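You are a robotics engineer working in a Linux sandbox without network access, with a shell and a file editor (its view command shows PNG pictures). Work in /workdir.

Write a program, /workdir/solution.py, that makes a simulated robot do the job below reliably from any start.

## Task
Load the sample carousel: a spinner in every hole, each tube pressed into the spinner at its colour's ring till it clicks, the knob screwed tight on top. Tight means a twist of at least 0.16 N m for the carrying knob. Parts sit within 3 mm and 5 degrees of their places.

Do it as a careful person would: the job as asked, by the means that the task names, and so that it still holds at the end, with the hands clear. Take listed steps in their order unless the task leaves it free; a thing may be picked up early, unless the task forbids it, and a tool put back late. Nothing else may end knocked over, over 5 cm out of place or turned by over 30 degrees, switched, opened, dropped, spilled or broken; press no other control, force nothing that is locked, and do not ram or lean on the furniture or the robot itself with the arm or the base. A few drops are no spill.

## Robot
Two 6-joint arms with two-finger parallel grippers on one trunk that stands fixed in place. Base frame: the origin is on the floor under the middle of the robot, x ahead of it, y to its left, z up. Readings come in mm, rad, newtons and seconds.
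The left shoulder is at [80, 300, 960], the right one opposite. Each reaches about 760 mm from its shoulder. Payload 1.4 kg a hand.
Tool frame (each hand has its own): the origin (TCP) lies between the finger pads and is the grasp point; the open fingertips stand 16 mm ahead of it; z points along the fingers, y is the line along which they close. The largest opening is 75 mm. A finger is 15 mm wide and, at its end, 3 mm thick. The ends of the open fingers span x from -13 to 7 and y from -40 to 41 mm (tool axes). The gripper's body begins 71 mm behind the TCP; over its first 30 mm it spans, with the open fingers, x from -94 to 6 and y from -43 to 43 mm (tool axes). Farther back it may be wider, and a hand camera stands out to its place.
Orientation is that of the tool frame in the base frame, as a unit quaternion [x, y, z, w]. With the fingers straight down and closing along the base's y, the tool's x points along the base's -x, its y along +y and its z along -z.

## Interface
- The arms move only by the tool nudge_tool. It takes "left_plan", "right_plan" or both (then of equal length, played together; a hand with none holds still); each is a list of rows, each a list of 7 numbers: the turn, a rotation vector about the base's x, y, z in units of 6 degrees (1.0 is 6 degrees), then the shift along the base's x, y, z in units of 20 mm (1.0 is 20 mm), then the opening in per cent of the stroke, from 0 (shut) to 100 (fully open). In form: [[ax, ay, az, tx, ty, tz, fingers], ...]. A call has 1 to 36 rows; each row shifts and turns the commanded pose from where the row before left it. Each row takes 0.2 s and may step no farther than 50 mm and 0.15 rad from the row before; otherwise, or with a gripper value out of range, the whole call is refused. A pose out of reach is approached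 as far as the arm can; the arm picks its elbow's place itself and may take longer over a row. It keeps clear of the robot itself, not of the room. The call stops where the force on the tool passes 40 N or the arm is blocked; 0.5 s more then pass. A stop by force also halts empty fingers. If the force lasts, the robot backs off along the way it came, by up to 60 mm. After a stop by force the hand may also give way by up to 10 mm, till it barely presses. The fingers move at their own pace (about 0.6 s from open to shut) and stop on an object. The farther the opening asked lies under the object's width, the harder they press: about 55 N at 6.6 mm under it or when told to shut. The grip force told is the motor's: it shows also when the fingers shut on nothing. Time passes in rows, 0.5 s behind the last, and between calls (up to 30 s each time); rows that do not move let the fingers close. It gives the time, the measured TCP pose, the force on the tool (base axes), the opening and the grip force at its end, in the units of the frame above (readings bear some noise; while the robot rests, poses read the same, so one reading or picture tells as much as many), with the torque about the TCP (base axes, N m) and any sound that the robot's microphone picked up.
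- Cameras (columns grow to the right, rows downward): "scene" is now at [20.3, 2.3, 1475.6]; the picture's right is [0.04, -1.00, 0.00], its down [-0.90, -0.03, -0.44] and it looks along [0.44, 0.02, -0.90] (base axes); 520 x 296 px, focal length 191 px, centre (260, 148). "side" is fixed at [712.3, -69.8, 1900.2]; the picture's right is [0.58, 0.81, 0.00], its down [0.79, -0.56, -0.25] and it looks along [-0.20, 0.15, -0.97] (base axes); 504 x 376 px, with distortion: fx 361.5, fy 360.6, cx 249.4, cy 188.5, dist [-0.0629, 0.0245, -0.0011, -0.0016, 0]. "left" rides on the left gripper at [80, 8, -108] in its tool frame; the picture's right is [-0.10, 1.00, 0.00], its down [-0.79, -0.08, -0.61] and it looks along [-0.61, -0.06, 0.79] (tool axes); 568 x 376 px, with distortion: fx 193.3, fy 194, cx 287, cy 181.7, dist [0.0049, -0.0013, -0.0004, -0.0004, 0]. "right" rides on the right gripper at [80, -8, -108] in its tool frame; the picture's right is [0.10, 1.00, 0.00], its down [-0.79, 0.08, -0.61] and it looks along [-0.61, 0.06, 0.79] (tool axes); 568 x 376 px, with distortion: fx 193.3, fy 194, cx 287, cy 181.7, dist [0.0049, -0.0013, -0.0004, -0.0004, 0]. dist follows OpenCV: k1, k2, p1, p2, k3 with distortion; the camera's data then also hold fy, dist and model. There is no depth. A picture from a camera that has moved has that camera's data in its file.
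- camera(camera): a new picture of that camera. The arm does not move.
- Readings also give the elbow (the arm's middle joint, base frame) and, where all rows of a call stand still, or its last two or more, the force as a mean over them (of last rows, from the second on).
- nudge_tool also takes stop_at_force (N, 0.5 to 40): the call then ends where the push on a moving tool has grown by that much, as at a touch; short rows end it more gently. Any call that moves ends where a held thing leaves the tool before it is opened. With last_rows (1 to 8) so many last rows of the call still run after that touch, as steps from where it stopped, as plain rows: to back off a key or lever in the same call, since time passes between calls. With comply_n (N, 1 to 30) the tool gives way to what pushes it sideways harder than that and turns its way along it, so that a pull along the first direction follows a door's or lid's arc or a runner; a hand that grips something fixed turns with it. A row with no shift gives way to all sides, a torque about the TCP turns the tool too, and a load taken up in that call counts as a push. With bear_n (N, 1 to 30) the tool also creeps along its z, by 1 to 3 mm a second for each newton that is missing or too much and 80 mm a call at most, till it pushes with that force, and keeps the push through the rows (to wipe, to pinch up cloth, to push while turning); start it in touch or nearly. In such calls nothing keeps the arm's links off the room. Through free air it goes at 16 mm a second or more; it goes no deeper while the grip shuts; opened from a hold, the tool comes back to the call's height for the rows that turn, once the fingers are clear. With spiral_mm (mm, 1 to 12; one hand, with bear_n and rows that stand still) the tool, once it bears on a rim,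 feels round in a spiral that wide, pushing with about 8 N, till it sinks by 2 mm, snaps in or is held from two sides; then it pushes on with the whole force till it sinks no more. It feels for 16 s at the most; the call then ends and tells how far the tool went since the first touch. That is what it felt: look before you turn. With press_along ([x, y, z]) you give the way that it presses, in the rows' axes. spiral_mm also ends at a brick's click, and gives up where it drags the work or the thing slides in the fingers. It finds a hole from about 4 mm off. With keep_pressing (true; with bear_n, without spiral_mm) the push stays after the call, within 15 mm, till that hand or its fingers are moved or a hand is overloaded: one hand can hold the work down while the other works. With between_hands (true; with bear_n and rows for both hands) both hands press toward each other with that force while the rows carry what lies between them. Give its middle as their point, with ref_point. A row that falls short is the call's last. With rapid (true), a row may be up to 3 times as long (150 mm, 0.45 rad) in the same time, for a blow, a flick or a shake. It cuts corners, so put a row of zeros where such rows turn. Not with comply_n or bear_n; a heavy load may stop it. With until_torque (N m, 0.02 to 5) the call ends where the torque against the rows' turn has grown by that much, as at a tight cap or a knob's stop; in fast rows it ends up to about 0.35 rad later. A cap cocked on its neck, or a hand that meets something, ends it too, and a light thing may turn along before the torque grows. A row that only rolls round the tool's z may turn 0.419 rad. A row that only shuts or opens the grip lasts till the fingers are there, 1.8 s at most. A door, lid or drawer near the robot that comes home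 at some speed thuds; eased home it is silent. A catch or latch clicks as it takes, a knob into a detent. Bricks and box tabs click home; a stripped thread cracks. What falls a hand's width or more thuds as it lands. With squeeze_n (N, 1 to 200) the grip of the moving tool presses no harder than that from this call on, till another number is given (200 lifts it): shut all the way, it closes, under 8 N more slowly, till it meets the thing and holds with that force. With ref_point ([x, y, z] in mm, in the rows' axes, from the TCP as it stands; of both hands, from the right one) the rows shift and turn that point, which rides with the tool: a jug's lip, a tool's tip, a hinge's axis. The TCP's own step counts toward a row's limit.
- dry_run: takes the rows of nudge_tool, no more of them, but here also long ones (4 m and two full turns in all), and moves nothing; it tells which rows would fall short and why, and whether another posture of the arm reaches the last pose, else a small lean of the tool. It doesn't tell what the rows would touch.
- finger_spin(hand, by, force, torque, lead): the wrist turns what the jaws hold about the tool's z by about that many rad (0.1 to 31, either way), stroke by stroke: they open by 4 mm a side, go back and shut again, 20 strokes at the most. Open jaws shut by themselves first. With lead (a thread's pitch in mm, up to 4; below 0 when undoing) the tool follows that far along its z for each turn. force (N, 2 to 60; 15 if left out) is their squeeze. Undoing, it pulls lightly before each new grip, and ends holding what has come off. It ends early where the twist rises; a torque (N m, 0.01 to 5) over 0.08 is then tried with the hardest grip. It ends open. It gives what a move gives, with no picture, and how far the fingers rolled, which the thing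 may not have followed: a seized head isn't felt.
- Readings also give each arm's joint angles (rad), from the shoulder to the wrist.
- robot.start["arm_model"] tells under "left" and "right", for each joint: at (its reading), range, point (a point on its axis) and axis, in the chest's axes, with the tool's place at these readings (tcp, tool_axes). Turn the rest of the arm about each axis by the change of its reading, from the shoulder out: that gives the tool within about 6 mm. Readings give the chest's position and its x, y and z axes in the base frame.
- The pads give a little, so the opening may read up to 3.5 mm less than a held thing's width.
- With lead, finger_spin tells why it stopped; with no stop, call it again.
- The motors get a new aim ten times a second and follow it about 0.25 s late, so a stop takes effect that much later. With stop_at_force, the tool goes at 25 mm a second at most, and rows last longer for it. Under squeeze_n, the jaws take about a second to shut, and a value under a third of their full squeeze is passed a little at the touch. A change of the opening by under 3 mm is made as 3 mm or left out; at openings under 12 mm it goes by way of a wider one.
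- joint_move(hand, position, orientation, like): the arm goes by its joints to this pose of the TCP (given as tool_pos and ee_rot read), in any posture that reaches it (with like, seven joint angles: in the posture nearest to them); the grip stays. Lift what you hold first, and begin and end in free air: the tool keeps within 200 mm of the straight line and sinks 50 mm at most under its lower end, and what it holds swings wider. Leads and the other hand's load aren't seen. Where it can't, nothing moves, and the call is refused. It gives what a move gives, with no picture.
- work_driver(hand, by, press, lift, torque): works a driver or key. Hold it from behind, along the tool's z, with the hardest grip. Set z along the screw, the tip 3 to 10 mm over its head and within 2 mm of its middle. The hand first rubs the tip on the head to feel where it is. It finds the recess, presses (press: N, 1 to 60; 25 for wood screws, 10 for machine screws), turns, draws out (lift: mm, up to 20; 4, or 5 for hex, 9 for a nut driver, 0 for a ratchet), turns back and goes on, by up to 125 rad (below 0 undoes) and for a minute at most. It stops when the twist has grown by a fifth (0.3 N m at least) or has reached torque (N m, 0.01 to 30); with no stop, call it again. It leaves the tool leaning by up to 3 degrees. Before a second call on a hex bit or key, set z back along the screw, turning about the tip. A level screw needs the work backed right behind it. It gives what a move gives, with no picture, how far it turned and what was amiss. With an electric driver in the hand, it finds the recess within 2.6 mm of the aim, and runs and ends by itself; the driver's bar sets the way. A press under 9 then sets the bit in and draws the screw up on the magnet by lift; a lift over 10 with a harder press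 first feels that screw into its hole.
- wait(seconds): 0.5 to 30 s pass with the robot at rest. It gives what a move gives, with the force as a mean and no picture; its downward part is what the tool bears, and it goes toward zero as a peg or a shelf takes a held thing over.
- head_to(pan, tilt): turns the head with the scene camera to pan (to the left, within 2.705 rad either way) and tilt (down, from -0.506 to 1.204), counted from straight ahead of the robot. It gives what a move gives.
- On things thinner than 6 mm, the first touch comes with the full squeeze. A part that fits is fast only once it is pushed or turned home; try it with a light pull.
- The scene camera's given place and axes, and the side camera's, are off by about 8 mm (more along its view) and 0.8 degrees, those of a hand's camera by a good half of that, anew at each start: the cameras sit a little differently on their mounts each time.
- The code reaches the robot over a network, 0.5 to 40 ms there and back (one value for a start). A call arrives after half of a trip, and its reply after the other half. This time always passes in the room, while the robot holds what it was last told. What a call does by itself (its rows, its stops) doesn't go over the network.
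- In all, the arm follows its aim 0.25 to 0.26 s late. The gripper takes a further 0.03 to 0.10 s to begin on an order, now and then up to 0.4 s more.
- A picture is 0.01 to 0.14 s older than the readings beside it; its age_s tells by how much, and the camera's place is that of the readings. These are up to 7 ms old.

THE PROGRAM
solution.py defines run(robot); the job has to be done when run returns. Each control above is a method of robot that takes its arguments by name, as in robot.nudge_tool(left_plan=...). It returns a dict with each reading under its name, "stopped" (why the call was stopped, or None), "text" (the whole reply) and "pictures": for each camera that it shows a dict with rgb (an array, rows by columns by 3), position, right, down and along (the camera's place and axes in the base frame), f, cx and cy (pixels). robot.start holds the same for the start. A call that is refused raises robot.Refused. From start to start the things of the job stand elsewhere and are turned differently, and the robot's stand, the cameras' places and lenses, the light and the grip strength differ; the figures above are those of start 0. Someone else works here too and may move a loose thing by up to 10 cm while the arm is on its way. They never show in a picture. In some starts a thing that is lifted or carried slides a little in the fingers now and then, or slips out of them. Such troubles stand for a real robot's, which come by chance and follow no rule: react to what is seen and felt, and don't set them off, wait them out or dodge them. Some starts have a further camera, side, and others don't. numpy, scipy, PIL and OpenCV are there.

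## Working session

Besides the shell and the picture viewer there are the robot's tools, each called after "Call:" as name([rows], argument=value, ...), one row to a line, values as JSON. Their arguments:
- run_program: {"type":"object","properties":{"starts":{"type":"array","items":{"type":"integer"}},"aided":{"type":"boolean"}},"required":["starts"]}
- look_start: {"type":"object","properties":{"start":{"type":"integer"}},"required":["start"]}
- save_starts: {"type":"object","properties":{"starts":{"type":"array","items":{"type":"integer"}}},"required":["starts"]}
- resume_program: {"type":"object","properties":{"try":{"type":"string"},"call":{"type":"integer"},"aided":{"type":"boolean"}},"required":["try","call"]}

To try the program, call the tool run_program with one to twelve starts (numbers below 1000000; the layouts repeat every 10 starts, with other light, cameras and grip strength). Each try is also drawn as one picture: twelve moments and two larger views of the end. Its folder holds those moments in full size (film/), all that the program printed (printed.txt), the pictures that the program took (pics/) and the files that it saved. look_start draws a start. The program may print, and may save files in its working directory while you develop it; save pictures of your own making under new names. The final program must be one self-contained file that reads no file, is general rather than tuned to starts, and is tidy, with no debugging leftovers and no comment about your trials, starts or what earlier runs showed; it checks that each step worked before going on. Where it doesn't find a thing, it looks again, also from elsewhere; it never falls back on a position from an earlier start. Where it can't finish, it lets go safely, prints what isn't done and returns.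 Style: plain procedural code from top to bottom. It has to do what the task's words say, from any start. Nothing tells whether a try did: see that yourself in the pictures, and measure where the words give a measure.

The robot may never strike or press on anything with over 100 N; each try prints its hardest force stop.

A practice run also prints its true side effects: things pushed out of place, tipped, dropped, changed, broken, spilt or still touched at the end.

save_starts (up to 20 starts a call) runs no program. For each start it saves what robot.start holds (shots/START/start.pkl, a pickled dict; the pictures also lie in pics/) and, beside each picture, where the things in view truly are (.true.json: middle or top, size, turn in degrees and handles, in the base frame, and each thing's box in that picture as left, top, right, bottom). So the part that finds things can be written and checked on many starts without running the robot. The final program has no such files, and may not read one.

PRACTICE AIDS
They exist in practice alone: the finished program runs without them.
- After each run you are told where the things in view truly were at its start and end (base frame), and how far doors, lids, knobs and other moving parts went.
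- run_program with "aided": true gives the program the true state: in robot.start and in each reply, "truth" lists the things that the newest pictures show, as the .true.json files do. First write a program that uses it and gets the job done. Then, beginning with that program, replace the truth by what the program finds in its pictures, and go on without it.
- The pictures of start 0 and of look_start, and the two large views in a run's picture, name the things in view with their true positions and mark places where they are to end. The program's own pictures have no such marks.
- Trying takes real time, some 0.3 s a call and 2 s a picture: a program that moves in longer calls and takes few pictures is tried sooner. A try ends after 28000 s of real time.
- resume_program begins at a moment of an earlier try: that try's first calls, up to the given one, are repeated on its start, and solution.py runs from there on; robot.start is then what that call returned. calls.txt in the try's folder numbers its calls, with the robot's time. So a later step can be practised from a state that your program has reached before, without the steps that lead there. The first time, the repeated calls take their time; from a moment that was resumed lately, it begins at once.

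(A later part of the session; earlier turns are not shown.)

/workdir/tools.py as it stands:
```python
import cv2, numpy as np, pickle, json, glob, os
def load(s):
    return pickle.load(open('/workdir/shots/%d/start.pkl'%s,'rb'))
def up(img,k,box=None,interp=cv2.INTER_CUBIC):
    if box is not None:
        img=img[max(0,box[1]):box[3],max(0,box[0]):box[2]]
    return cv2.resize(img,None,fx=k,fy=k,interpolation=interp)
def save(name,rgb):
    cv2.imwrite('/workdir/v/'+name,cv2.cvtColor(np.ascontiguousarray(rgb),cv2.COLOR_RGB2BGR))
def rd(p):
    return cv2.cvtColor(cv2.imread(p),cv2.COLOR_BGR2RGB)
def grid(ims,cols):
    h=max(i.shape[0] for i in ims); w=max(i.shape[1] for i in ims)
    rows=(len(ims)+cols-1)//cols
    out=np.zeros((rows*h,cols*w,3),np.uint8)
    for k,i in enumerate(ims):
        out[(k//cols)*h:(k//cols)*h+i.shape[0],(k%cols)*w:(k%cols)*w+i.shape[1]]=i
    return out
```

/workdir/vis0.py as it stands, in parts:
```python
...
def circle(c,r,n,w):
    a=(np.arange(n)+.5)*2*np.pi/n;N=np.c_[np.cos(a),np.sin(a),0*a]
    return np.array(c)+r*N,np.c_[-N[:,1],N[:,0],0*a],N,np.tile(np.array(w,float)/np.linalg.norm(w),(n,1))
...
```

View /workdir/v/a.png

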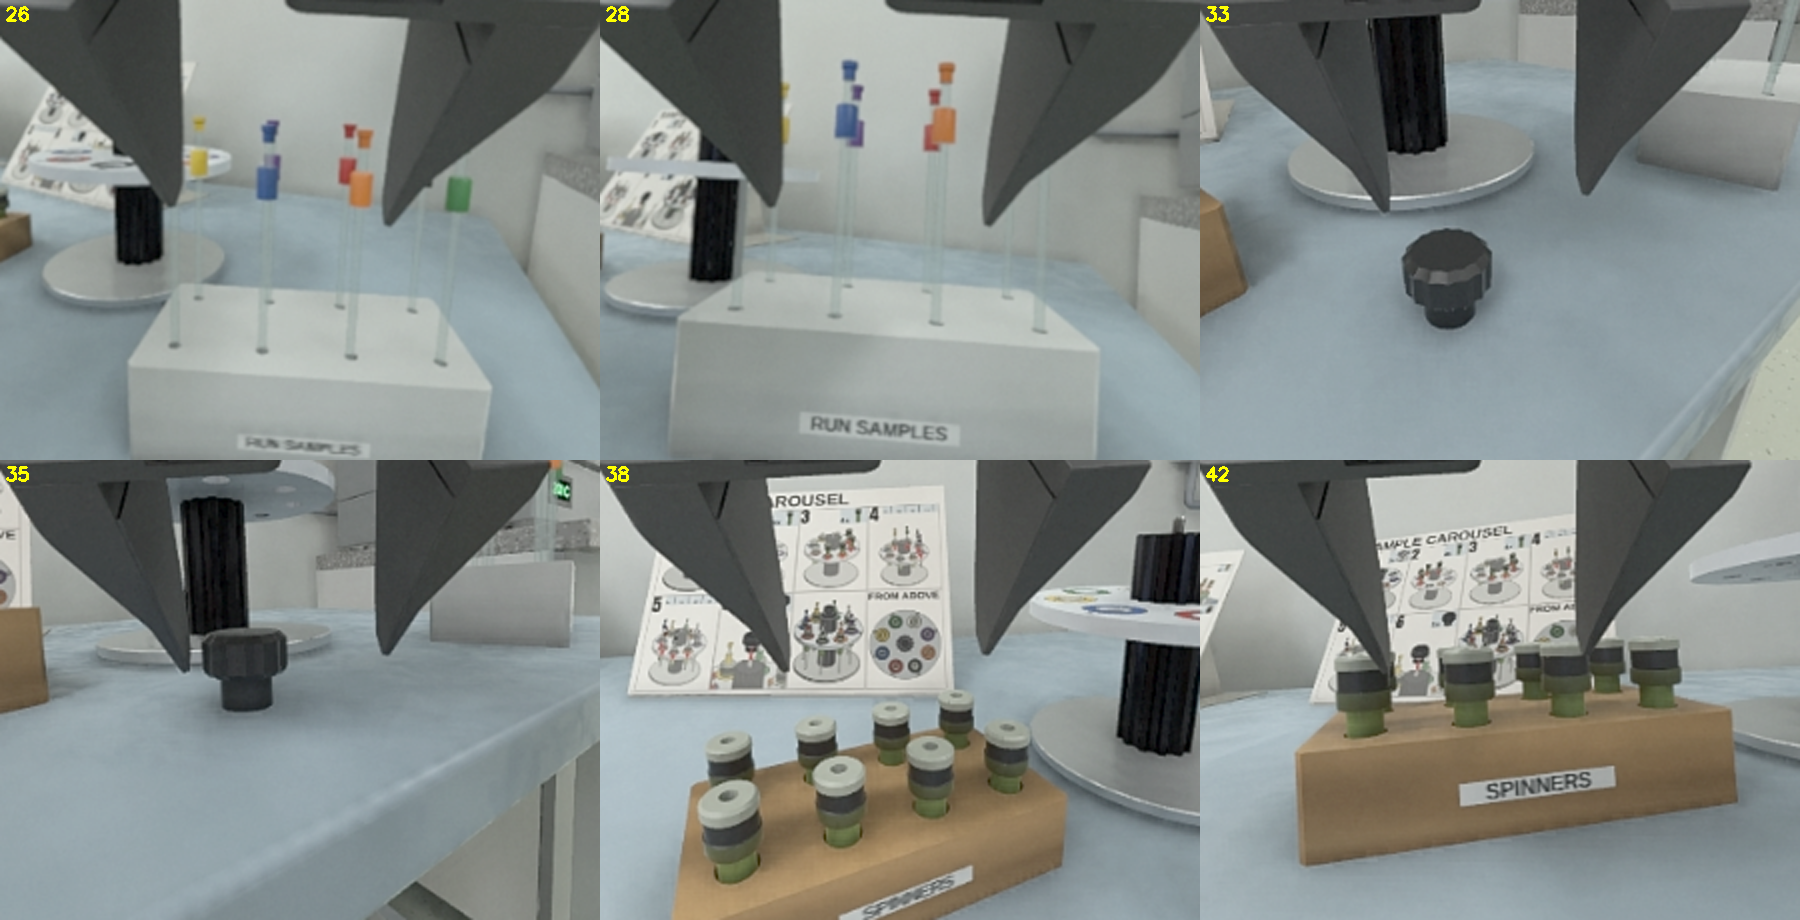

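```bash
mkdir -p /workdir/src; cd /workdir/src; cat > p1_base.py <<'EOF'
"""Load the sample carousel: spinners, then tubes, then the carrying knob.

The parts' shapes are known; their places, the arms' reading errors and the hand cameras'
mounts are estimated together by fitting the shapes' edges to the pictures. Lengths are in
mm and angles in rad.
"""
from types import SimpleNamespace

import cv2
import numpy as np
from scipy.optimize import linear_sum_assignment
from scipy.spatial import ConvexHull

DEG = np.pi / 180
UP = np.array([0.0, 0.0, 1.0])
HANDS = ("left", "right")
JOINTS = [0, 1, 3, 4, 5, 6]

# ---------------------------------------------------------------- shapes

BENCH_Z = 740.0
PLATE_Z, POST_Z, STUD_Z = 136.0, 188.0, 198.0
HOLE_CIRCLE = 72.0
SPINNER_LEN, STEM_LEN = 74.0, 50.0
TUBE_LEN, COLLAR_FOOT, COLLAR_TOP = 181.0, 140.0, 156.0
KNOB_LEN = 30.0
RACK_FLOOR = 6.0

BENCH, WALL, GRIPPER = (135, 160, 178), (175, 178, 172), (48, 48, 48)
PLATE, BLACK = (195, 200, 208), (12, 12, 14)
COLOURS = {"red": (170, 40, 38), "blue": (42, 75, 150), "yellow": (215, 180, 50),
           "green": (55, 120, 58), "white": (215, 215, 210), "purple": (100, 55, 135),
           "orange": (215, 110, 45), "black": (42, 42, 42)}
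HOLES = [HOLE_CIRCLE * np.array([np.cos(k * np.pi / 4), -np.sin(k * np.pi / 4)]) for k in range(8)]
SLOTS = [np.array([x, y]) for y in (-26.5, 26.5) for x in (-75.0, -25.0, 25.0, 75.0)]


def cylinder(z0, z1, radius, side, top=None, at=(0, 0), trust=1.0):
    """An upright cylinder; trust is the weight of its edges in a fit."""
    return np.array([*at, z0, z1, radius, *side, *(top or side), trust], float)


CYLINDERS = {
    "carousel": [cylinder(0, 6, 100, (125, 135, 140), (140, 142, 140), trust=0),
                 cylinder(6, POST_Z, 26, BLACK, trust=0),
                 cylinder(POST_Z, STUD_Z, 4, (150, 150, 145), trust=0.5),
                 cylinder(PLATE_Z - 12, PLATE_Z, 104, (175, 180, 190), PLATE)]
    + [cylinder(PLATE_Z, PLATE_Z + 0.02, 20, c, at=h) for c, h in zip(COLOURS.values(), HOLES)]
    + [cylinder(PLATE_Z, PLATE_Z + 0.04, 12, (160, 165, 170), at=h, trust=0) for h in HOLES],
    "spinner rack": [cylinder(45, 45.02, 9.5, (60, 42, 22), at=p, trust=0) for p in SLOTS],
    "tube rack": [cylinder(65, 65.02, 3.2, (120, 125, 122), at=p, trust=0) for p in SLOTS],
    "spinner": [cylinder(0, STEM_LEN, 8.5, (62, 82, 35)),
                cylinder(STEM_LEN, 57, 12.5, (50, 58, 36)),
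                cylinder(57, 69, 12.2, (30, 30, 32)),
                cylinder(69, SPINNER_LEN, 12.5, (135, 142, 128), (152, 158, 145)),
                cylinder(SPINNER_LEN, SPINNER_LEN + 0.02, 4, (95, 100, 92))],
    "knob": [cylinder(0, 14, 12, (25, 25, 27)), cylinder(14, KNOB_LEN, 19, (28, 28, 30))],
}
for name, colour in COLOURS.items():
    CYLINDERS[name + " tube"] = [cylinder(COLLAR_FOOT, COLLAR_TOP, 6, colour),
                                 cylinder(171, TUBE_LEN, 4, colour)]
GLASS_RADIUS = 2.5

# Half length, half width, height, side colour and top colour of each rack's block.
BLOCKS = {"spinner rack": (100, 50, 45, (98, 68, 36), (128, 90, 48)),
          "tube rack": (100, 50, 65, (160, 162, 157), (192, 195, 188))}

# A finger's corners: tool x, distance outside its pad, tool z.
FINGER = np.array([(x, t * side, z) for x, t, z in (
    (7, 2, 16), (-3, 2, 16), (7, 19, -46), (7, 21, -62), (-90, 19, -48), (-90, 21, -62))
    for side in (0, 1)], float)
FINGER_OUTLINE = [((-3, 0, 16), (-48, 0, -26), (0, -1, 0)),
                  ((7, 2, 16), (7, 5, -8), (0, 1, 0)),
                  ((7, 5, -8), (7, 19, -46), (0, 1, 0))]


# ---------------------------------------------------------------- geometry

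def turn(vector):
    return cv2.Rodrigues(np.asarray(vector, float))[0]


def turn_vector(matrix):
    return cv2.Rodrigues(np.ascontiguousarray(matrix))[0].ravel()


def nearest_rotation(matrix):
    u, _, v = np.linalg.svd(np.asarray(matrix, float))
    return u @ v


def unit(vector):
    return vector / (np.linalg.norm(vector, axis=-1, keepdims=True) + 1e-12)


def bearing(vector):
    return np.arctan2(vector[1], vector[0])


def level(azimuth):
    return np.array([np.cos(azimuth), np.sin(azimuth), 0.0])


def tool_axes(azimuth, tilt):
    """Fingers tilted from straight down toward azimuth, closing along a level line."""
    return turn(azimuth * UP) @ turn([0, -tilt, 0]) @ np.diag([-1.0, 1.0, -1.0])


def spins(axes, point):
    """Twists (columns) of unit turns about axes (rows) through a point or points."""
    return np.hstack([axes, np.cross(point, axes)]).T


def shifts(axes):
    return np.hstack([np.zeros_like(axes), axes]).T


# ---------------------------------------------------------------- arms

def read_arm(start, hand):
    model = start["arm_model"][hand]
    chest = np.array(start["chest axes"], float).T
    origin = np.array(start["chest position"], float)
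    limits = np.array(model["range"], float)[JOINTS]
    return SimpleNamespace(
        home=np.array(model["at"], float)[JOINTS], low=limits[:, 0], high=limits[:, 1],
        points=np.array(model["point"], float)[JOINTS] @ chest.T + origin,
        axes=unit(np.array(model["axis"], float)[JOINTS] @ chest.T),
        tcp=chest @ model["tcp"] + origin,
        frame=nearest_rotation(chest @ np.array(model["tool_axes"], float).T))


def forward(arm, q):
    """The TCP, the tool's axes, and each joint's axis and point at joint angles q."""
    rot, shift = np.eye(3), np.zeros(3)
    axes, points = np.empty((6, 3)), np.empty((6, 3))
    for j in range(6):
        axes[j], points[j] = rot @ arm.axes[j], rot @ arm.points[j] + shift
        rot = rot @ turn(arm.axes[j] * (q[j] - arm.home[j]))
        shift = points[j] - rot @ arm.points[j]
    return rot @ arm.tcp + shift, rot @ arm.frame, axes, points
EOF
cat > p2_model.py <<'EOF'


# ---------------------------------------------------------------- the estimate

# One arm's unknowns, with their prior spread.
ARM_PRIOR = {"base": [4, 4, 4], "zero": np.array([1, 1, 1, 1.5, 1.5, 2.5]) * DEG,
             "sag": np.array([0.5, 0.5, 0.5]) * DEG, "play": np.full(6, 0.1 * DEG),
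             "wander": np.array([0.07, 0.1, 0.1, 0.15, 0.15, 0.25]) * DEG,
             "tip": [2, 2, 2], "mount turn": np.full(3, 0.5 * DEG), "mount shift": [4, 4, 5],
             "zoom": [0.015]}
STANDS = ("carousel", "spinner rack", "tube rack")
SPINNERS = [f"spinner {k + 1}" for k in range(8)]
TUBES = [name + " tube" for name in COLOURS]
PARTS = SPINNERS + TUBES + ["knob"]
STRAIGHT_ELBOW = 0.24


def new_state(robot):
    start = robot.start
    s = SimpleNamespace(robot=robot, now=start, arms={}, index={}, found=set(), parts={})
    prior = {(hand, key): spread for hand in HANDS for key, spread in ARM_PRIOR.items()}
    prior["bench"] = [10]
    prior.update({name: [1, 1, 0.01] for name in STANDS})
    prior.update({name: [1, 1, 1, 0.01, 0.01] for name in PARTS})
    spreads = []
    for key, spread in prior.items():
        s.index[key] = np.arange(len(spread)) + len(spreads)
        spreads += list(spread)
    s.x, s.cov = np.zeros(len(spreads)), np.diag(np.square(spreads))
    s.x[s.index["bench"]] = BENCH_Z
    for hand in HANDS:
        arm = s.arms[hand] = read_arm(start, hand)
        arm.q = np.array(start[hand + "_joint angles"], float)[JOINTS]
        arm.aim, arm.way, arm.opening, arm.order = arm.q.copy(), np.zeros(6), start[hand + "_opening"], 75.0
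        tcp, rot = forward(arm, arm.q)[:2]
        picture = start["pictures"][hand]
        arm.eye = rot.T @ (picture["position"] - tcp)
        arm.eye_axes = rot.T @ nearest_rotation([picture[k] for k in ("right", "down", "along")]).T
    return s


def reset(s, key, values, spreads):
    """Forget what was known of some unknowns and give them a new mean and spread."""
    i = s.index[key]
    s.x[i] = values
    s.cov[i, :] = s.cov[:, i] = 0
    s.cov[i, i] = np.square(spreads)


def loosen(s, key, spreads):
    i = s.index[key]
    s.cov[i, i] += np.square(spreads)


def take_readings(s, reply):
    """Keep a reply's readings; the error of a joint that has moved is less well known."""
    s.now = reply
    for hand, arm in s.arms.items():
        q = np.array(reply[hand + "_joint angles"], float)[JOINTS]
        step = q - arm.q
        arm.q, arm.opening = q, reply[hand + "_opening"]
        arm.way = np.clip(arm.way + step / (0.15 * DEG), -1, 1)
        keep = np.exp(-np.abs(step) / (12 * DEG) - np.abs(step).max() / (40 * DEG) - 0.04 * (step != 0))
        i = s.index[hand, "wander"]
        s.x[i] *= keep
        s.cov[i, :] *= keep[:, None]
        s.cov[:, i] *= keep
        s.cov[i, i] += (1 - keep ** 2) * ARM_PRIOR["wander"] ** 2


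def levers(tcp, axes, points):
    """How far the hand's weight hangs out from the shoulder, the elbow and the wrist."""
    return -np.cross(axes[1:4], tcp - points[1:4])[:, 2] / [400, 400, 200]


def true_tool(s, hand, q=None, way=None):
    """Where the tool truly is at joint readings q: TCP, axes, joint axes, joint points, levers."""
    arm = s.arms[hand]
    q = arm.q if q is None else q
    x = lambda key: s.x[s.index[hand, key]]
    tcp, _, axes, points = forward(arm, q)
    lever = levers(tcp, axes, points)
    true = q + x("zero") + x("wander") - x("play") * (arm.way if way is None else way)
    true[1:4] += x("sag") * lever
    tcp, rot, axes, points = forward(arm, true)
    return tcp + rot @ x("tip") + x("base"), rot, axes, points + x("base"), lever


def pose(s, name, known=None):
    """A body's origin, its axes, and its twist per unit of each unknown."""
    if known is not None and name in known:
        return known[name]
    twist = np.zeros((6, len(s.x)))
    if name in HANDS:
        origin, rot, axes, points, lever = true_tool(s, name)
        joints = spins(axes, points)
        for key, columns in (("base", shifts(np.eye(3))), ("zero", joints), ("wander", joints),
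                             ("play", -joints * s.arms[name].way), ("sag", joints[:, 1:4] * lever),
                             ("tip", shifts(rot.T))):
            twist[:, s.index[name, key]] = columns
    elif name == "bench":
        origin, rot = UP * s.x[s.index["bench"]], np.eye(3)
        twist[5, s.index["bench"]] = 1
    elif name in STANDS:
        x, y, yaw = s.x[s.index[name]]
        origin, rot = np.array([x, y, s.x[s.index["bench"][0]]]), turn(yaw * UP)
        twist[5, s.index["bench"]] = 1
        twist[:, s.index[name]] = np.hstack([shifts(np.eye(3)[:2]), spins(UP[None], origin)])
    else:
        part, x = s.parts[name], s.x[s.index[name]]
        origin, rot, twist = pose(s, part.on, known)
        seat = rot @ part.axes
        pivot = origin + rot @ part.at + seat @ x[:3]
        rot = turn(seat[:, :2] @ x[3:]) @ seat
        origin = pivot - part.pivot * rot[:, 2]
        twist = twist.copy()
        twist[:, s.index[name]] = np.hstack([shifts(seat.T), spins(seat.T[:2], pivot)])
    if known is not None:
        known[name] = origin, rot, twist
    return origin, rot, twist


def seat_part(s, name, on, at, spreads, pivot=0.0, axes=np.eye(3), slot=None):
    """Say that a part rests on a body, with the point `pivot` up its axis at `at` there."""
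    s.parts[name] = SimpleNamespace(on=on, at=np.array(at, float), axes=axes, pivot=pivot, slot=slot)
    reset(s, name, 0, spreads)
    s.found.add(name)


def point_on(s, name, height=0.0, at=(0, 0)):
    origin, rot, _ = pose(s, name)
    return origin + rot @ [*at, height]


def kind_of(name):
    return "spinner" if name in SPINNERS else name
EOF
cat > p3_vision.py <<'EOF'


# ---------------------------------------------------------------- cameras

def lens_of(picture):
    return SimpleNamespace(
        at=np.array(picture["position"], float),
        axes=nearest_rotation([picture[k] for k in ("right", "down", "along")]).T,
        focal=np.array([picture["f"], picture.get("fy", picture["f"])], float),
        centre=np.array([picture["cx"], picture["cy"]], float),
        dist=np.array(picture.get("dist", np.zeros(5)), float),
        size=np.array(picture["rgb"].shape[1::-1]))


def hand_lens(s, hand, picture, known=None):
    """A hand's camera where it truly is, with its twist per unit of each unknown."""
    arm, lens = s.arms[hand], lens_of(picture)
    x = lambda key: s.x[s.index[hand, key]]
    tcp, rot, twist = pose(s, hand, known)
    seat = rot @ arm.eye_axes
    lens.at = tcp + rot @ arm.eye + seat @ x("mount shift")
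    lens.axes = seat @ turn(x("mount turn"))
    lens.focal *= 1 + x("zoom")
    lens.twist = twist.copy()
    lens.twist[:, s.index[hand, "mount shift"]] = shifts(seat.T)
    lens.twist[:, s.index[hand, "mount turn"]] = spins(seat.T, lens.at)
    return lens


def project(lens, points):
    c = (points - lens.at) @ lens.axes
    depth = np.maximum(c[..., 2], 1.0)
    x, y = c[..., 0] / depth, c[..., 1] / depth
    k1, k2, p1, p2 = lens.dist[:4]
    x, y = np.clip(x, -2.5, 2.5), np.clip(y, -2.5, 2.5)
    r = x * x + y * y
    grow = 1 + k1 * r + k2 * r * r
    bent = np.stack([x * grow + 2 * p1 * x * y + p2 * (r + 2 * x * x),
                     y * grow + p1 * (r + 2 * y * y) + 2 * p2 * x * y], -1)
    return np.where(c[..., 2:] > 1, bent * lens.focal + lens.centre, -999.0)


def in_picture(lens, pixels, margin=3):
    return ((pixels >= margin) & (pixels <= lens.size - 1 - margin)).all(-1)


def sample(image, pixels):
    """The image at a 2-D array of pixel positions."""
    return cv2.remap(image, pixels.astype(np.float32), None, cv2.INTER_LINEAR,
                     borderMode=cv2.BORDER_REPLICATE)


# ---------------------------------------------------------------- drawing the estimate

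def box_corners(low, high):
    return np.array([(x, y, z) for x in (low[0], high[0]) for y in (low[1], high[1])
                     for z in (low[2], high[2])], float)


def faces_of(corners):
    return np.unique(ConvexHull(corners).equations.round(4), axis=0)


FINGER_FACES = faces_of(FINGER) - [0, 0, 0, 1.0]
PALM_FACES = [faces_of(box_corners((-94, -45, -90), (7, 45, -55))),
              faces_of(box_corners((-76, -31, -250), (-12, 31, -90)))]


def moved_faces(faces, origin, rot):
    normals = faces[:, :3] @ rot.T
    return np.column_stack([normals, faces[:, 3] - normals @ origin])


def draw_scene(s, known):
    """Everything that has been found, as cylinders and convex solids in the base frame."""
    rows, owners, solids = [], [], []
    for name in sorted(s.found):
        origin, rot, _ = pose(s, name, known)
        shape = np.array(CYLINDERS[kind_of(name)])
        rows.append(np.column_stack([origin + shape[:, :3] @ rot.T, np.tile(rot[:, 2], (len(shape), 1)),
                                     shape[:, 3] - shape[:, 2], shape[:, 4:]]))
        owners += [name] * len(shape)
        if name in BLOCKS:
            length, width, height, side, top = BLOCKS[name]
            faces = np.column_stack([np.vstack([np.eye(3), -np.eye(3)]),
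                                     [-length, -width, -height, -length, -width, 0]])
            solids.append((moved_faces(faces, origin, rot), side, top))
    for hand in HANDS:
        origin, rot, _ = pose(s, hand, known)
        for sign in (1, -1):
            pad = origin + rot[:, 1] * sign * s.arms[hand].opening / 2
            solids.append((moved_faces(FINGER_FACES, pad, rot * [1, sign, 1]), GRIPPER, GRIPPER))
        solids += [(moved_faces(faces, origin, rot), GRIPPER, GRIPPER) for faces in PALM_FACES]
    rows = np.vstack(rows) if rows else np.zeros((0, 15))
    return SimpleNamespace(foot=rows[:, :3], axis=rows[:, 3:6], length=rows[:, 6], radius=rows[:, 7],
                           side=rows[:, 8:11], top=rows[:, 11:14], trust=rows[:, 14],
                           owners=np.array(owners), solids=solids)


def cast(scene, eye, targets):
    """Distance to, and colour of, the first thing on each ray from the eye toward a target."""
    rays = unit(targets - eye)
    depth = np.full(len(rays), np.inf)
    colour = np.where(rays[:, 2:] < -0.2, BENCH, WALL).astype(float)
    with np.errstate(divide="ignore", invalid="ignore"):
        if len(scene.foot):
            middle = scene.foot + scene.axis * scene.length[:, None] / 2 - eye
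            bound = (middle ** 2).sum(1) - scene.radius ** 2 - scene.length ** 2 / 4
            ray, k = np.nonzero(rays @ middle.T >= np.sqrt(np.maximum(bound, 0)) - 1e9 * (bound < 0))
            off = eye - scene.foot
            height = (off * scene.axis).sum(1)
            across = off - height[:, None] * scene.axis
            along = (rays[ray] * scene.axis[k]).sum(1)
            a, b = 1 - along ** 2, (rays[ray] * across[k]).sum(1)
            root = np.sqrt(b * b - a * ((across ** 2).sum(1) - scene.radius ** 2)[k])
            low, high = -height[k] / along, (scene.length - height)[k] / along
            wall, cap = (-b - root) / a, np.minimum(low, high)
            enter = np.maximum(wall, cap)
            hit = np.nonzero((enter > 0) & (enter <= np.minimum((root - b) / a, np.maximum(low, high))))[0]
            hit = hit[np.argsort(-enter[hit])]
            depth[ray[hit]] = enter[hit]
            colour[ray[hit]] = np.where((cap > wall)[hit, None], scene.top[k[hit]], scene.side[k[hit]])
        for faces, side, top in scene.solids:
            slope = rays @ faces[:, :3].T
            reach = -(faces[:, :3] @ eye + faces[:, 3]) / slope
            entries = np.where(slope < 0, reach, -np.inf)
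            enter = entries.max(1)
            hit = (enter > 0) & (enter < np.where(slope > 0, reach, np.inf).min(1)) & (enter < depth)
            depth[hit] = enter[hit]
            colour[hit] = np.where(faces[entries[hit].argmax(1), 2:3] > 0.9, top, side)
    return depth, colour


def line_points(lens, a, b, spacing):
    count = int(np.linalg.norm(b - a) * lens.focal[0] / np.linalg.norm((a + b) / 2 - lens.at) / spacing)
    count = min(max(count, 2), 40)
    return a + (b - a) * ((np.arange(count) + 0.5) / count)[:, None], np.tile(unit(b - a), (count, 1))


def outline(s, scene, lens, names, known, spacing=2.5):
    """Points on the bodies' visible edges, each with the colour step expected across it."""
    pieces = []
    for k in np.nonzero(np.isin(scene.owners, names) & (scene.trust > 0))[0]:
        foot, axis, length, radius = scene.foot[k], scene.axis[k], scene.length[k], scene.radius[k]
        off = lens.at - foot
        toward = off - (off @ axis) * axis
        distance = np.linalg.norm(toward)
        toward, beside = toward / distance, np.cross(axis, toward / distance)
        count = int(np.clip(2 * np.pi * radius * lens.focal[0] / np.linalg.norm(off) / spacing, 8, 120))
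        angle = (np.arange(count)[:, None] + 0.5) * 2 * np.pi / count
        ring = foot + radius * (np.cos(angle) * toward + np.sin(angle) * beside)
        tangents = np.cos(angle) * beside - np.sin(angle) * toward
        lines = [(ring + length * axis, tangents)]
        if length > 1:
            lines.append((ring, tangents))
            near = min(radius / distance, 1)
            for sign in (1, -1):
                a = foot + radius * (near * toward + sign * np.sqrt(1 - near ** 2) * beside)
                lines.append(line_points(lens, a, a + length * axis, spacing))
        pieces += [(*line, scene.owners[k], scene.trust[k]) for line in lines]
    for name in set(names) & set(BLOCKS):
        origin, rot, _ = pose(s, name, known)
        length, width, height = BLOCKS[name][:3]
        corners = origin + box_corners((-length, -width, 0), (length, width, height)) @ rot.T
        pieces += [(*line_points(lens, corners[a], corners[b], 1.5 * spacing), name, 1.0)
                   for a, b in ((0, 1), (2, 3), (4, 5), (6, 7), (1, 3), (5, 7), (1, 5), (3, 7))]
    if not pieces:
        return None
    points, tangents = (np.vstack([piece[k] for piece in pieces]) for k in (0, 1))
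    owners, trust = (np.concatenate([[piece[k]] * len(piece[0]) for piece in pieces]) for k in (2, 3))
    keep = in_picture(lens, project(lens, points))
    points, tangents, owners, trust = points[keep], tangents[keep], owners[keep], trust[keep]
    distance = np.linalg.norm(points - lens.at, axis=1)
    across = unit(np.cross(points - lens.at, tangents))
    pixel = across * (distance / lens.focal[0])[:, None]
    steps = np.array([-1.2, -0.1, 0, 0.1, 1.2])[:, None, None]
    depth, colour = cast(scene, lens.at, (points + steps * pixel).reshape(-1, 3))
    depth, colour = depth.reshape(5, -1), colour.reshape(5, -1, 3)
    contrast = colour[3] - colour[1]
    size = np.linalg.norm(contrast, axis=1)
    veiled = ((colour == GRIPPER).all(2) & (depth < distance)).any(0)
    keep = ((depth[2] > distance - 0.7) & ~veiled & (size > 25)
            & (((colour[4] - colour[0]) * contrast).sum(1) > 0.5 * size ** 2))
    return SimpleNamespace(points=points[keep], across=across[keep], tangents=tangents[keep],
                           contrast=contrast[keep], owners=owners[keep], trust=trust[keep])


def finger_outline(s, hand, lens, known):
    origin, rot, _ = pose(s, hand, known)
    points, tangents, across = [], [], []
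    for sign in (1, -1):
        frame = rot * [1, sign, 1]
        pad = origin + frame[:, 1] * s.arms[hand].opening / 2
        for a, b, out in FINGER_OUTLINE:
            p, t = line_points(lens, pad + frame @ a, pad + frame @ b, 2.0)
            side = unit(np.cross(p - lens.at, t))
            points.append(p)
            tangents.append(t)
            across.append(side * np.sign(side @ frame @ out)[:, None])
    points = np.vstack(points)
    return SimpleNamespace(points=points, across=np.vstack(across), tangents=np.vstack(tangents),
                           contrast=np.full(points.shape, 55.0), owners=np.array([hand] * len(points)),
                           trust=np.ones(len(points)))


def joined(*groups):
    groups = [vars(g) for g in groups if g is not None and len(g.points)]
    if groups:
        return SimpleNamespace(**{key: np.concatenate([g[key] for g in groups]) for key in groups[0]})


# ---------------------------------------------------------------- fitting edges

def linearise(lens, edges):
    """Add each edge point's pixel, its normal there, and its shift per unit twist and zoom."""
    p = edges.points
    edges.pixels = project(lens, p)
    slope = np.stack([project(lens, p + 0.01 * e) - edges.pixels for e in np.eye(3)], -1) / 0.01
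    along = unit(np.einsum("nij,nj->ni", slope, edges.tangents))
    normal = np.column_stack([-along[:, 1], along[:, 0]])
    edges.normals = normal * np.sign(np.einsum("ni,nij,nj->n", normal, slope, edges.across))[:, None]
    pull = np.einsum("ni,nij->nj", edges.normals, slope)
    edges.rows = np.column_stack([np.cross(p, pull), pull,
                                  ((edges.pixels - lens.centre) * edges.normals).sum(1)])


def best_shift(image, edges, chosen, reach):
    """The shift of the picture, within reach pixels, that lays the chosen edges on it best."""
    chosen = chosen[::max(1, len(chosen) // 150)]
    stride = 1 if reach < 8 else 1.5
    steps = np.arange(-reach, reach + 0.1, stride)
    grid = np.stack(np.meshgrid(steps, steps), -1).reshape(-1, 2)
    at, normals = edges.pixels[chosen] + grid[:, None], edges.normals[chosen]
    contrast = edges.contrast[chosen]
    step = ((sample(image, at + 1.2 * normals) - sample(image, at - 1.2 * normals)) * contrast).sum(2)
    score = np.clip(step / (contrast ** 2).sum(1), -0.2, 0.5).mean(1)
    return grid[np.argmax(score * (1 - 0.15 * (grid ** 2).sum(1) / reach ** 2))]


def find_edges(image, edges, guess, reach):
    """How far along its normal each edge truly lies, and how clearly it shows (0 to 1)."""
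    steps = np.arange(-reach - 0.75, reach + 0.76, 0.5)
    at = edges.pixels[:, None] + (guess[:, None] + steps)[..., None] * edges.normals[:, None]
    profile = np.einsum("nkc,nc->nk", sample(image, at), unit(edges.contrast))
    slope, steps = (profile[:, 3:] - profile[:, :-3]) / 1.5, steps[:-3] + 0.75
    best = np.argmax(slope * (1 - 0.4 * (steps / reach) ** 2), 1)
    row, k = np.arange(len(best)), np.clip(best, 1, len(steps) - 2)
    before, peak, after = slope[row, k - 1], slope[row, k], slope[row, k + 1]
    fine = np.clip((before - after) / np.minimum(before - 2 * peak + after, -1e-6), -2, 2) / 4
    clear = (k == best) & (peak > 3) & (peak > 0.06 * np.linalg.norm(edges.contrast, axis=1))
    return guess + steps[k] + fine, clear * np.minimum(peak / 20, 1)


EDGE_NOISE = 1.0


def body_maps(s, hand, lens, names, known):
    """For each body, its twist against the camera, and the zoom, per unit of each unknown."""
    zoom = np.zeros(len(s.x))
    zoom[s.index[hand, "zoom"]] = 1
    return {name: np.vstack([pose(s, name, known)[2] - lens.twist, zoom]) for name in names}


def solve_edges(s, mean, firmness, maps, edges, offsets, weights, scales):
    """Move the estimate so that the edges meet their measured offsets, ignoring strays."""
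    groups = {name: np.nonzero(edges.owners == name)[0] for name in maps}
    rest, step = offsets - edges.guess, np.zeros(len(s.x))
    for scale in scales:
        weight = weights / (1 + (rest / scale) ** 2) ** 2 / EDGE_NOISE ** 2
        information, pull = firmness.copy(), firmness @ (mean - s.x)
        for name, i in groups.items():
            weighted = edges.rows[i].T * weight[i]
            information += maps[name].T @ (weighted @ edges.rows[i]) @ maps[name]
            pull += maps[name].T @ (weighted @ offsets[i])
        step = np.linalg.solve(information, pull)
        for name, i in groups.items():
            rest[i] = offsets[i] - edges.rows[i] @ (maps[name] @ step)
    s.x = s.x + step
    return information, rest


def root_of(s, name):
    """The stand or hand that carries a body; a loose part is its own root."""
    while name in s.parts and s.parts[name].on != "bench":
        name = s.parts[name].on
    return name


def fit_picture(s, hand, picture, names):
    """Refine the estimate by one hand picture.

    Returns, for each body, the share of its expected edges that were found, and their number.
    """
    image = cv2.GaussianBlur(picture["rgb"].astype(np.float32), (0, 0), 0.6)
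    mean, firmness = s.x.copy(), np.linalg.inv(s.cov)
    information, cov, result = firmness, s.cov, {}
    for stage, reach in enumerate((3.0, 3.0, 2.0, 1.5)):
        known = {}
        lens = hand_lens(s, hand, picture, known)
        edges = joined(outline(s, draw_scene(s, known), lens, names, known),
                       finger_outline(s, hand, lens, known) if hand in names else None)
        if edges is None:
            break
        linearise(lens, edges)
        maps = body_maps(s, hand, lens, sorted(set(edges.owners)), known)
        edges.guess = np.zeros(len(edges.points))
        if stage < 2:
            doubt = np.zeros(len(edges.points))
            for name, m in maps.items():
                rows = edges.rows[edges.owners == name]
                doubt[edges.owners == name] = np.sqrt(((rows @ (m @ cov @ m.T)) * rows).sum(1))
            groups = {name: root_of(s, name) if stage == 0 else name for name in maps}
            groups = np.array([groups[name] for name in edges.owners])
            for group in set(groups):
                i = np.nonzero(groups == group)[0]
                wide = min(3.5 * np.percentile(doubt[i], 80), 24)
                if wide > 2.5 and len(i) >= 12:
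                    edges.guess[i] = edges.normals[i] @ best_shift(image, edges, i, np.ceil(wide))
        offsets, clear = find_edges(image, edges, edges.guess, reach)
        information, rest = solve_edges(s, mean, firmness, maps, edges, offsets, clear * edges.trust,
                                        reach * np.array([1, 0.6, 0.45]))
        cov = np.linalg.inv(information)
        matched = (clear > 0) & (np.abs(rest) < 0.8)
        result = {name: (matched[edges.owners == name].mean(), int((edges.owners == name).sum()))
                  for name in maps}
    s.cov = (cov + cov.T) / 2
    s.shown = (edges, rest, matched) if result else None  #DEV
    return result
EOF
cd ..; cat > dev.py <<'EOF'
import sys,types,pickle,time,copy
from tools import *
np.set_printoptions(precision=2,suppress=True,linewidth=200)
def loadsrc():
    m=types.ModuleType('sol');src=''.join(open(f).read() for f in sorted(glob.glob('/workdir/src/p*.py')))
    exec(compile(src,'sol','exec'),m.__dict__);return m
def overlay(rgb,shown,k=3,box=None,gam=.7,text=''):
    im=up((255*(rgb/255.)**gam).astype('u1'),k).copy()
    if shown is not None:
        e,rest,ok=shown
        for u,o in zip(e.pixels,ok):
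            cv2.circle(im,tuple(np.round((u*k+(k-1)/2)*16).astype(int)),12,(0,255,0) if o else (255,0,255),-1,cv2.LINE_AA,4)
    im=im[::-1,::-1]
    if box is not None: im=im[max(0,box[1])*k:box[3]*k,max(0,box[0])*k:box[2]*k]
    im=np.ascontiguousarray(im);cv2.putText(im,text,(5,20),0,0.6,(255,255,0),2)
    return im
EOF
cat > t1.py <<'EOF'
from dev import *
M=loadsrc()
def setup(st):
    s=M.new_state(types.SimpleNamespace(start=st))
    M.reset(s,'bench',740,[.01])
    M.reset(s,'carousel',[583,21,np.radians(157.3)],[.3,.3,.01])
    M.reset(s,'spinner rack',[503.1,269.1,np.radians(16-90)],[.3,.3,.01])
    M.reset(s,'tube rack',[446,-216.6,np.radians(16.5-90)],[.3,.3,.01])
    s.found|=set(M.STANDS)
    for k,n in enumerate(M.SPINNERS): M.seat_part(s,n,'spinner rack',[*M.SLOTS[k],6],[.3,.3,.1,.005,.005])
    for k,n in enumerate('white blue orange green yellow purple red black'.split()): M.seat_part(s,n+' tube','tube rack',[*M.SLOTS[k],6],[.3,.3,.1,.015,.015])
    M.seat_part(s,'knob','bench',[428,62,0],[8,8,.1,.001,.001])
    return s
if __name__=='__main__':
  L=pickle.load(open('runs/006_start0/log.pkl','rb'))
  s=setup(L[0][2]);ims={}
  for i,(n,kw,o) in enumerate(L):
    if 'left_tool_pos' in o: M.take_readings(s,o)
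    for c,p in o.get('pictures',{}).items():
        if c not in M.HANDS or i<12: continue
        t=time.time();r=M.fit_picture(s,c,p,sorted(s.found))
        print(i,c,'%.2f'%(time.time()-t),{k:(round(float(v[0]),2),v[1]) for k,v in r.items() if k in M.STANDS+('knob','spinner 2','blue tube')})
        ims[i]=overlay(p['rgb'],s.shown,3,(150,130,430,340),text=str(i))
  for k in s.index:
    if type(k)==tuple: print(k,s.x[s.index[k]]/(M.DEG if k[1] in('zero','sag','play','wander','mount turn') else .01 if k[1]=='zoom' else 1))
  print(M.point_on(s,'knob'))
  save('a.png',grid([ims[i] for i in (26,33,38,42)],2))
EOF
python3 t1.py
```

```text
14 right 0.27 {np.str_('carousel'): (0.88, 379), np.str_('knob'): (0.57, 23), np.str_('spinner 2'): (0.7, 54), np.str_('spinner rack'): (0.45, 40)}
16 right 0.20 {np.str_('carousel'): (0.89, 381), np.str_('spinner 2'): (0.67, 55), np.str_('spinner rack'): (0.5, 46)}
18 right 0.20 {np.str_('carousel'): (0.89, 398), np.str_('knob'): (0.37, 35), np.str_('spinner 2'): (0.54, 54), np.str_('spinner rack'): (0.35, 34)}
20 right 0.24 {np.str_('carousel'): (0.87, 437), np.str_('spinner 2'): (0.59, 46), np.str_('spinner rack'): (0.41, 39)}
22 right 0.22 {np.str_('carousel'): (0.87, 298), np.str_('knob'): (0.41, 32), np.str_('spinner 2'): (0.7, 56), np.str_('spinner rack'): (0.46, 39), np.str_('tube rack'): (0.0, 34)}
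24 right 0.21 {np.str_('blue tube'): (0.82, 34), np.str_('carousel'): (0.81, 193), np.str_('knob'): (0.29, 24), np.str_('spinner 2'): (0.73, 37), np.str_('spinner rack'): (0.66, 38), np.str_('tube rack'): (0.31, 106)}
26 right 0.22 {np.str_('blue tube'): (0.63, 38), np.str_('carousel'): (0.54, 111), np.str_('knob'): (0.3, 30), np.str_('spinner 2'): (0.47, 47), np.str_('spinner rack'): (0.77, 39), np.str_('tube rack'): (0.02, 132)}
28 right 0.22 {np.str_('blue tube'): (0.59, 41), np.str_('carousel'): (0.0, 6), np.str_('knob'): (0.32, 28), np.str_('spinner 2'): (0.46, 39), np.str_('spinner rack'): (0.5, 36), np.str_('tube rack'): (0.05, 144)}
31 left 0.27 {np.str_('blue tube'): (0.65, 17), np.str_('carousel'): (0.95, 129), np.str_('knob'): (0.27, 44), np.str_('spinner 2'): (0.42, 45), np.str_('spinner rack'): (0.3, 57), np.str_('tube rack'): (0.19, 48)}
33 left 0.22 {np.str_('blue tube'): (0.21, 14), np.str_('knob'): (0.31, 74), np.str_('spinner rack'): (0.66, 53), np.str_('tube rack'): (0.87, 47)}
35 left 0.22 {np.str_('blue tube'): (0.0, 15), np.str_('knob'): (0.43, 84), np.str_('spinner rack'): (0.46, 41), np.str_('tube rack'): (0.21, 39)}
38 left 0.27 {np.str_('carousel'): (0.98, 185), np.str_('knob'): (0.29, 34), np.str_('spinner 2'): (0.67, 97), np.str_('spinner rack'): (0.54, 97)}
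40 left 0.27 {np.str_('carousel'): (0.83, 18), np.str_('spinner 2'): (0.5, 111), np.str_('spinner rack'): (0.53, 93)}
42 left 0.26 {np.str_('carousel'): (0.22, 94), np.str_('knob'): (0.06, 18), np.str_('spinner 2'): (0.54, 98), np.str_('spinner rack'): (0.88, 100)}
('left', 'base') [ 2.68  6.76 -2.37]
('left', 'zero') [-0.19  0.77 -0.35  0.87 -0.77  1.54]
('left', 'sag') [-0.26 -0.06  0.36]
('left', 'play') [ 0.13  0.08 -0.01  0.02  0.    0.  ]
('left', 'wander') [-0.05  0.05 -0.03 -0.04  0.01  0.07]
('left', 'tip') [ 0.44 -0.15 -0.95]
('left', 'mount turn') [-0.04 -0.33 -0.16]
('left', 'mount shift') [-0.76  0.99 -6.28]
('left', 'zoom') [-0.87]
('right', 'base') [ 3.65 -1.84  1.13]
('right', 'zero') [ 0.28 -1.15  0.85  0.14 -0.58  0.55]
('right', 'sag') [0.57 0.03 0.22]
('right', 'play') [ 0.13 -0.07 -0.08  0.    0.01  0.09]
('right', 'wander') [-0.    0.    0.    0.   -0.01  0.05]
('right', 'tip') [-0.45 -0.47  0.55]
('right', 'mount turn') [0.38 0.45 0.46]
('right', 'mount shift') [-2.05 -0.07  4.24]
('right', 'zoom') [-0.47]
[413.51  90.07 740.01]
```

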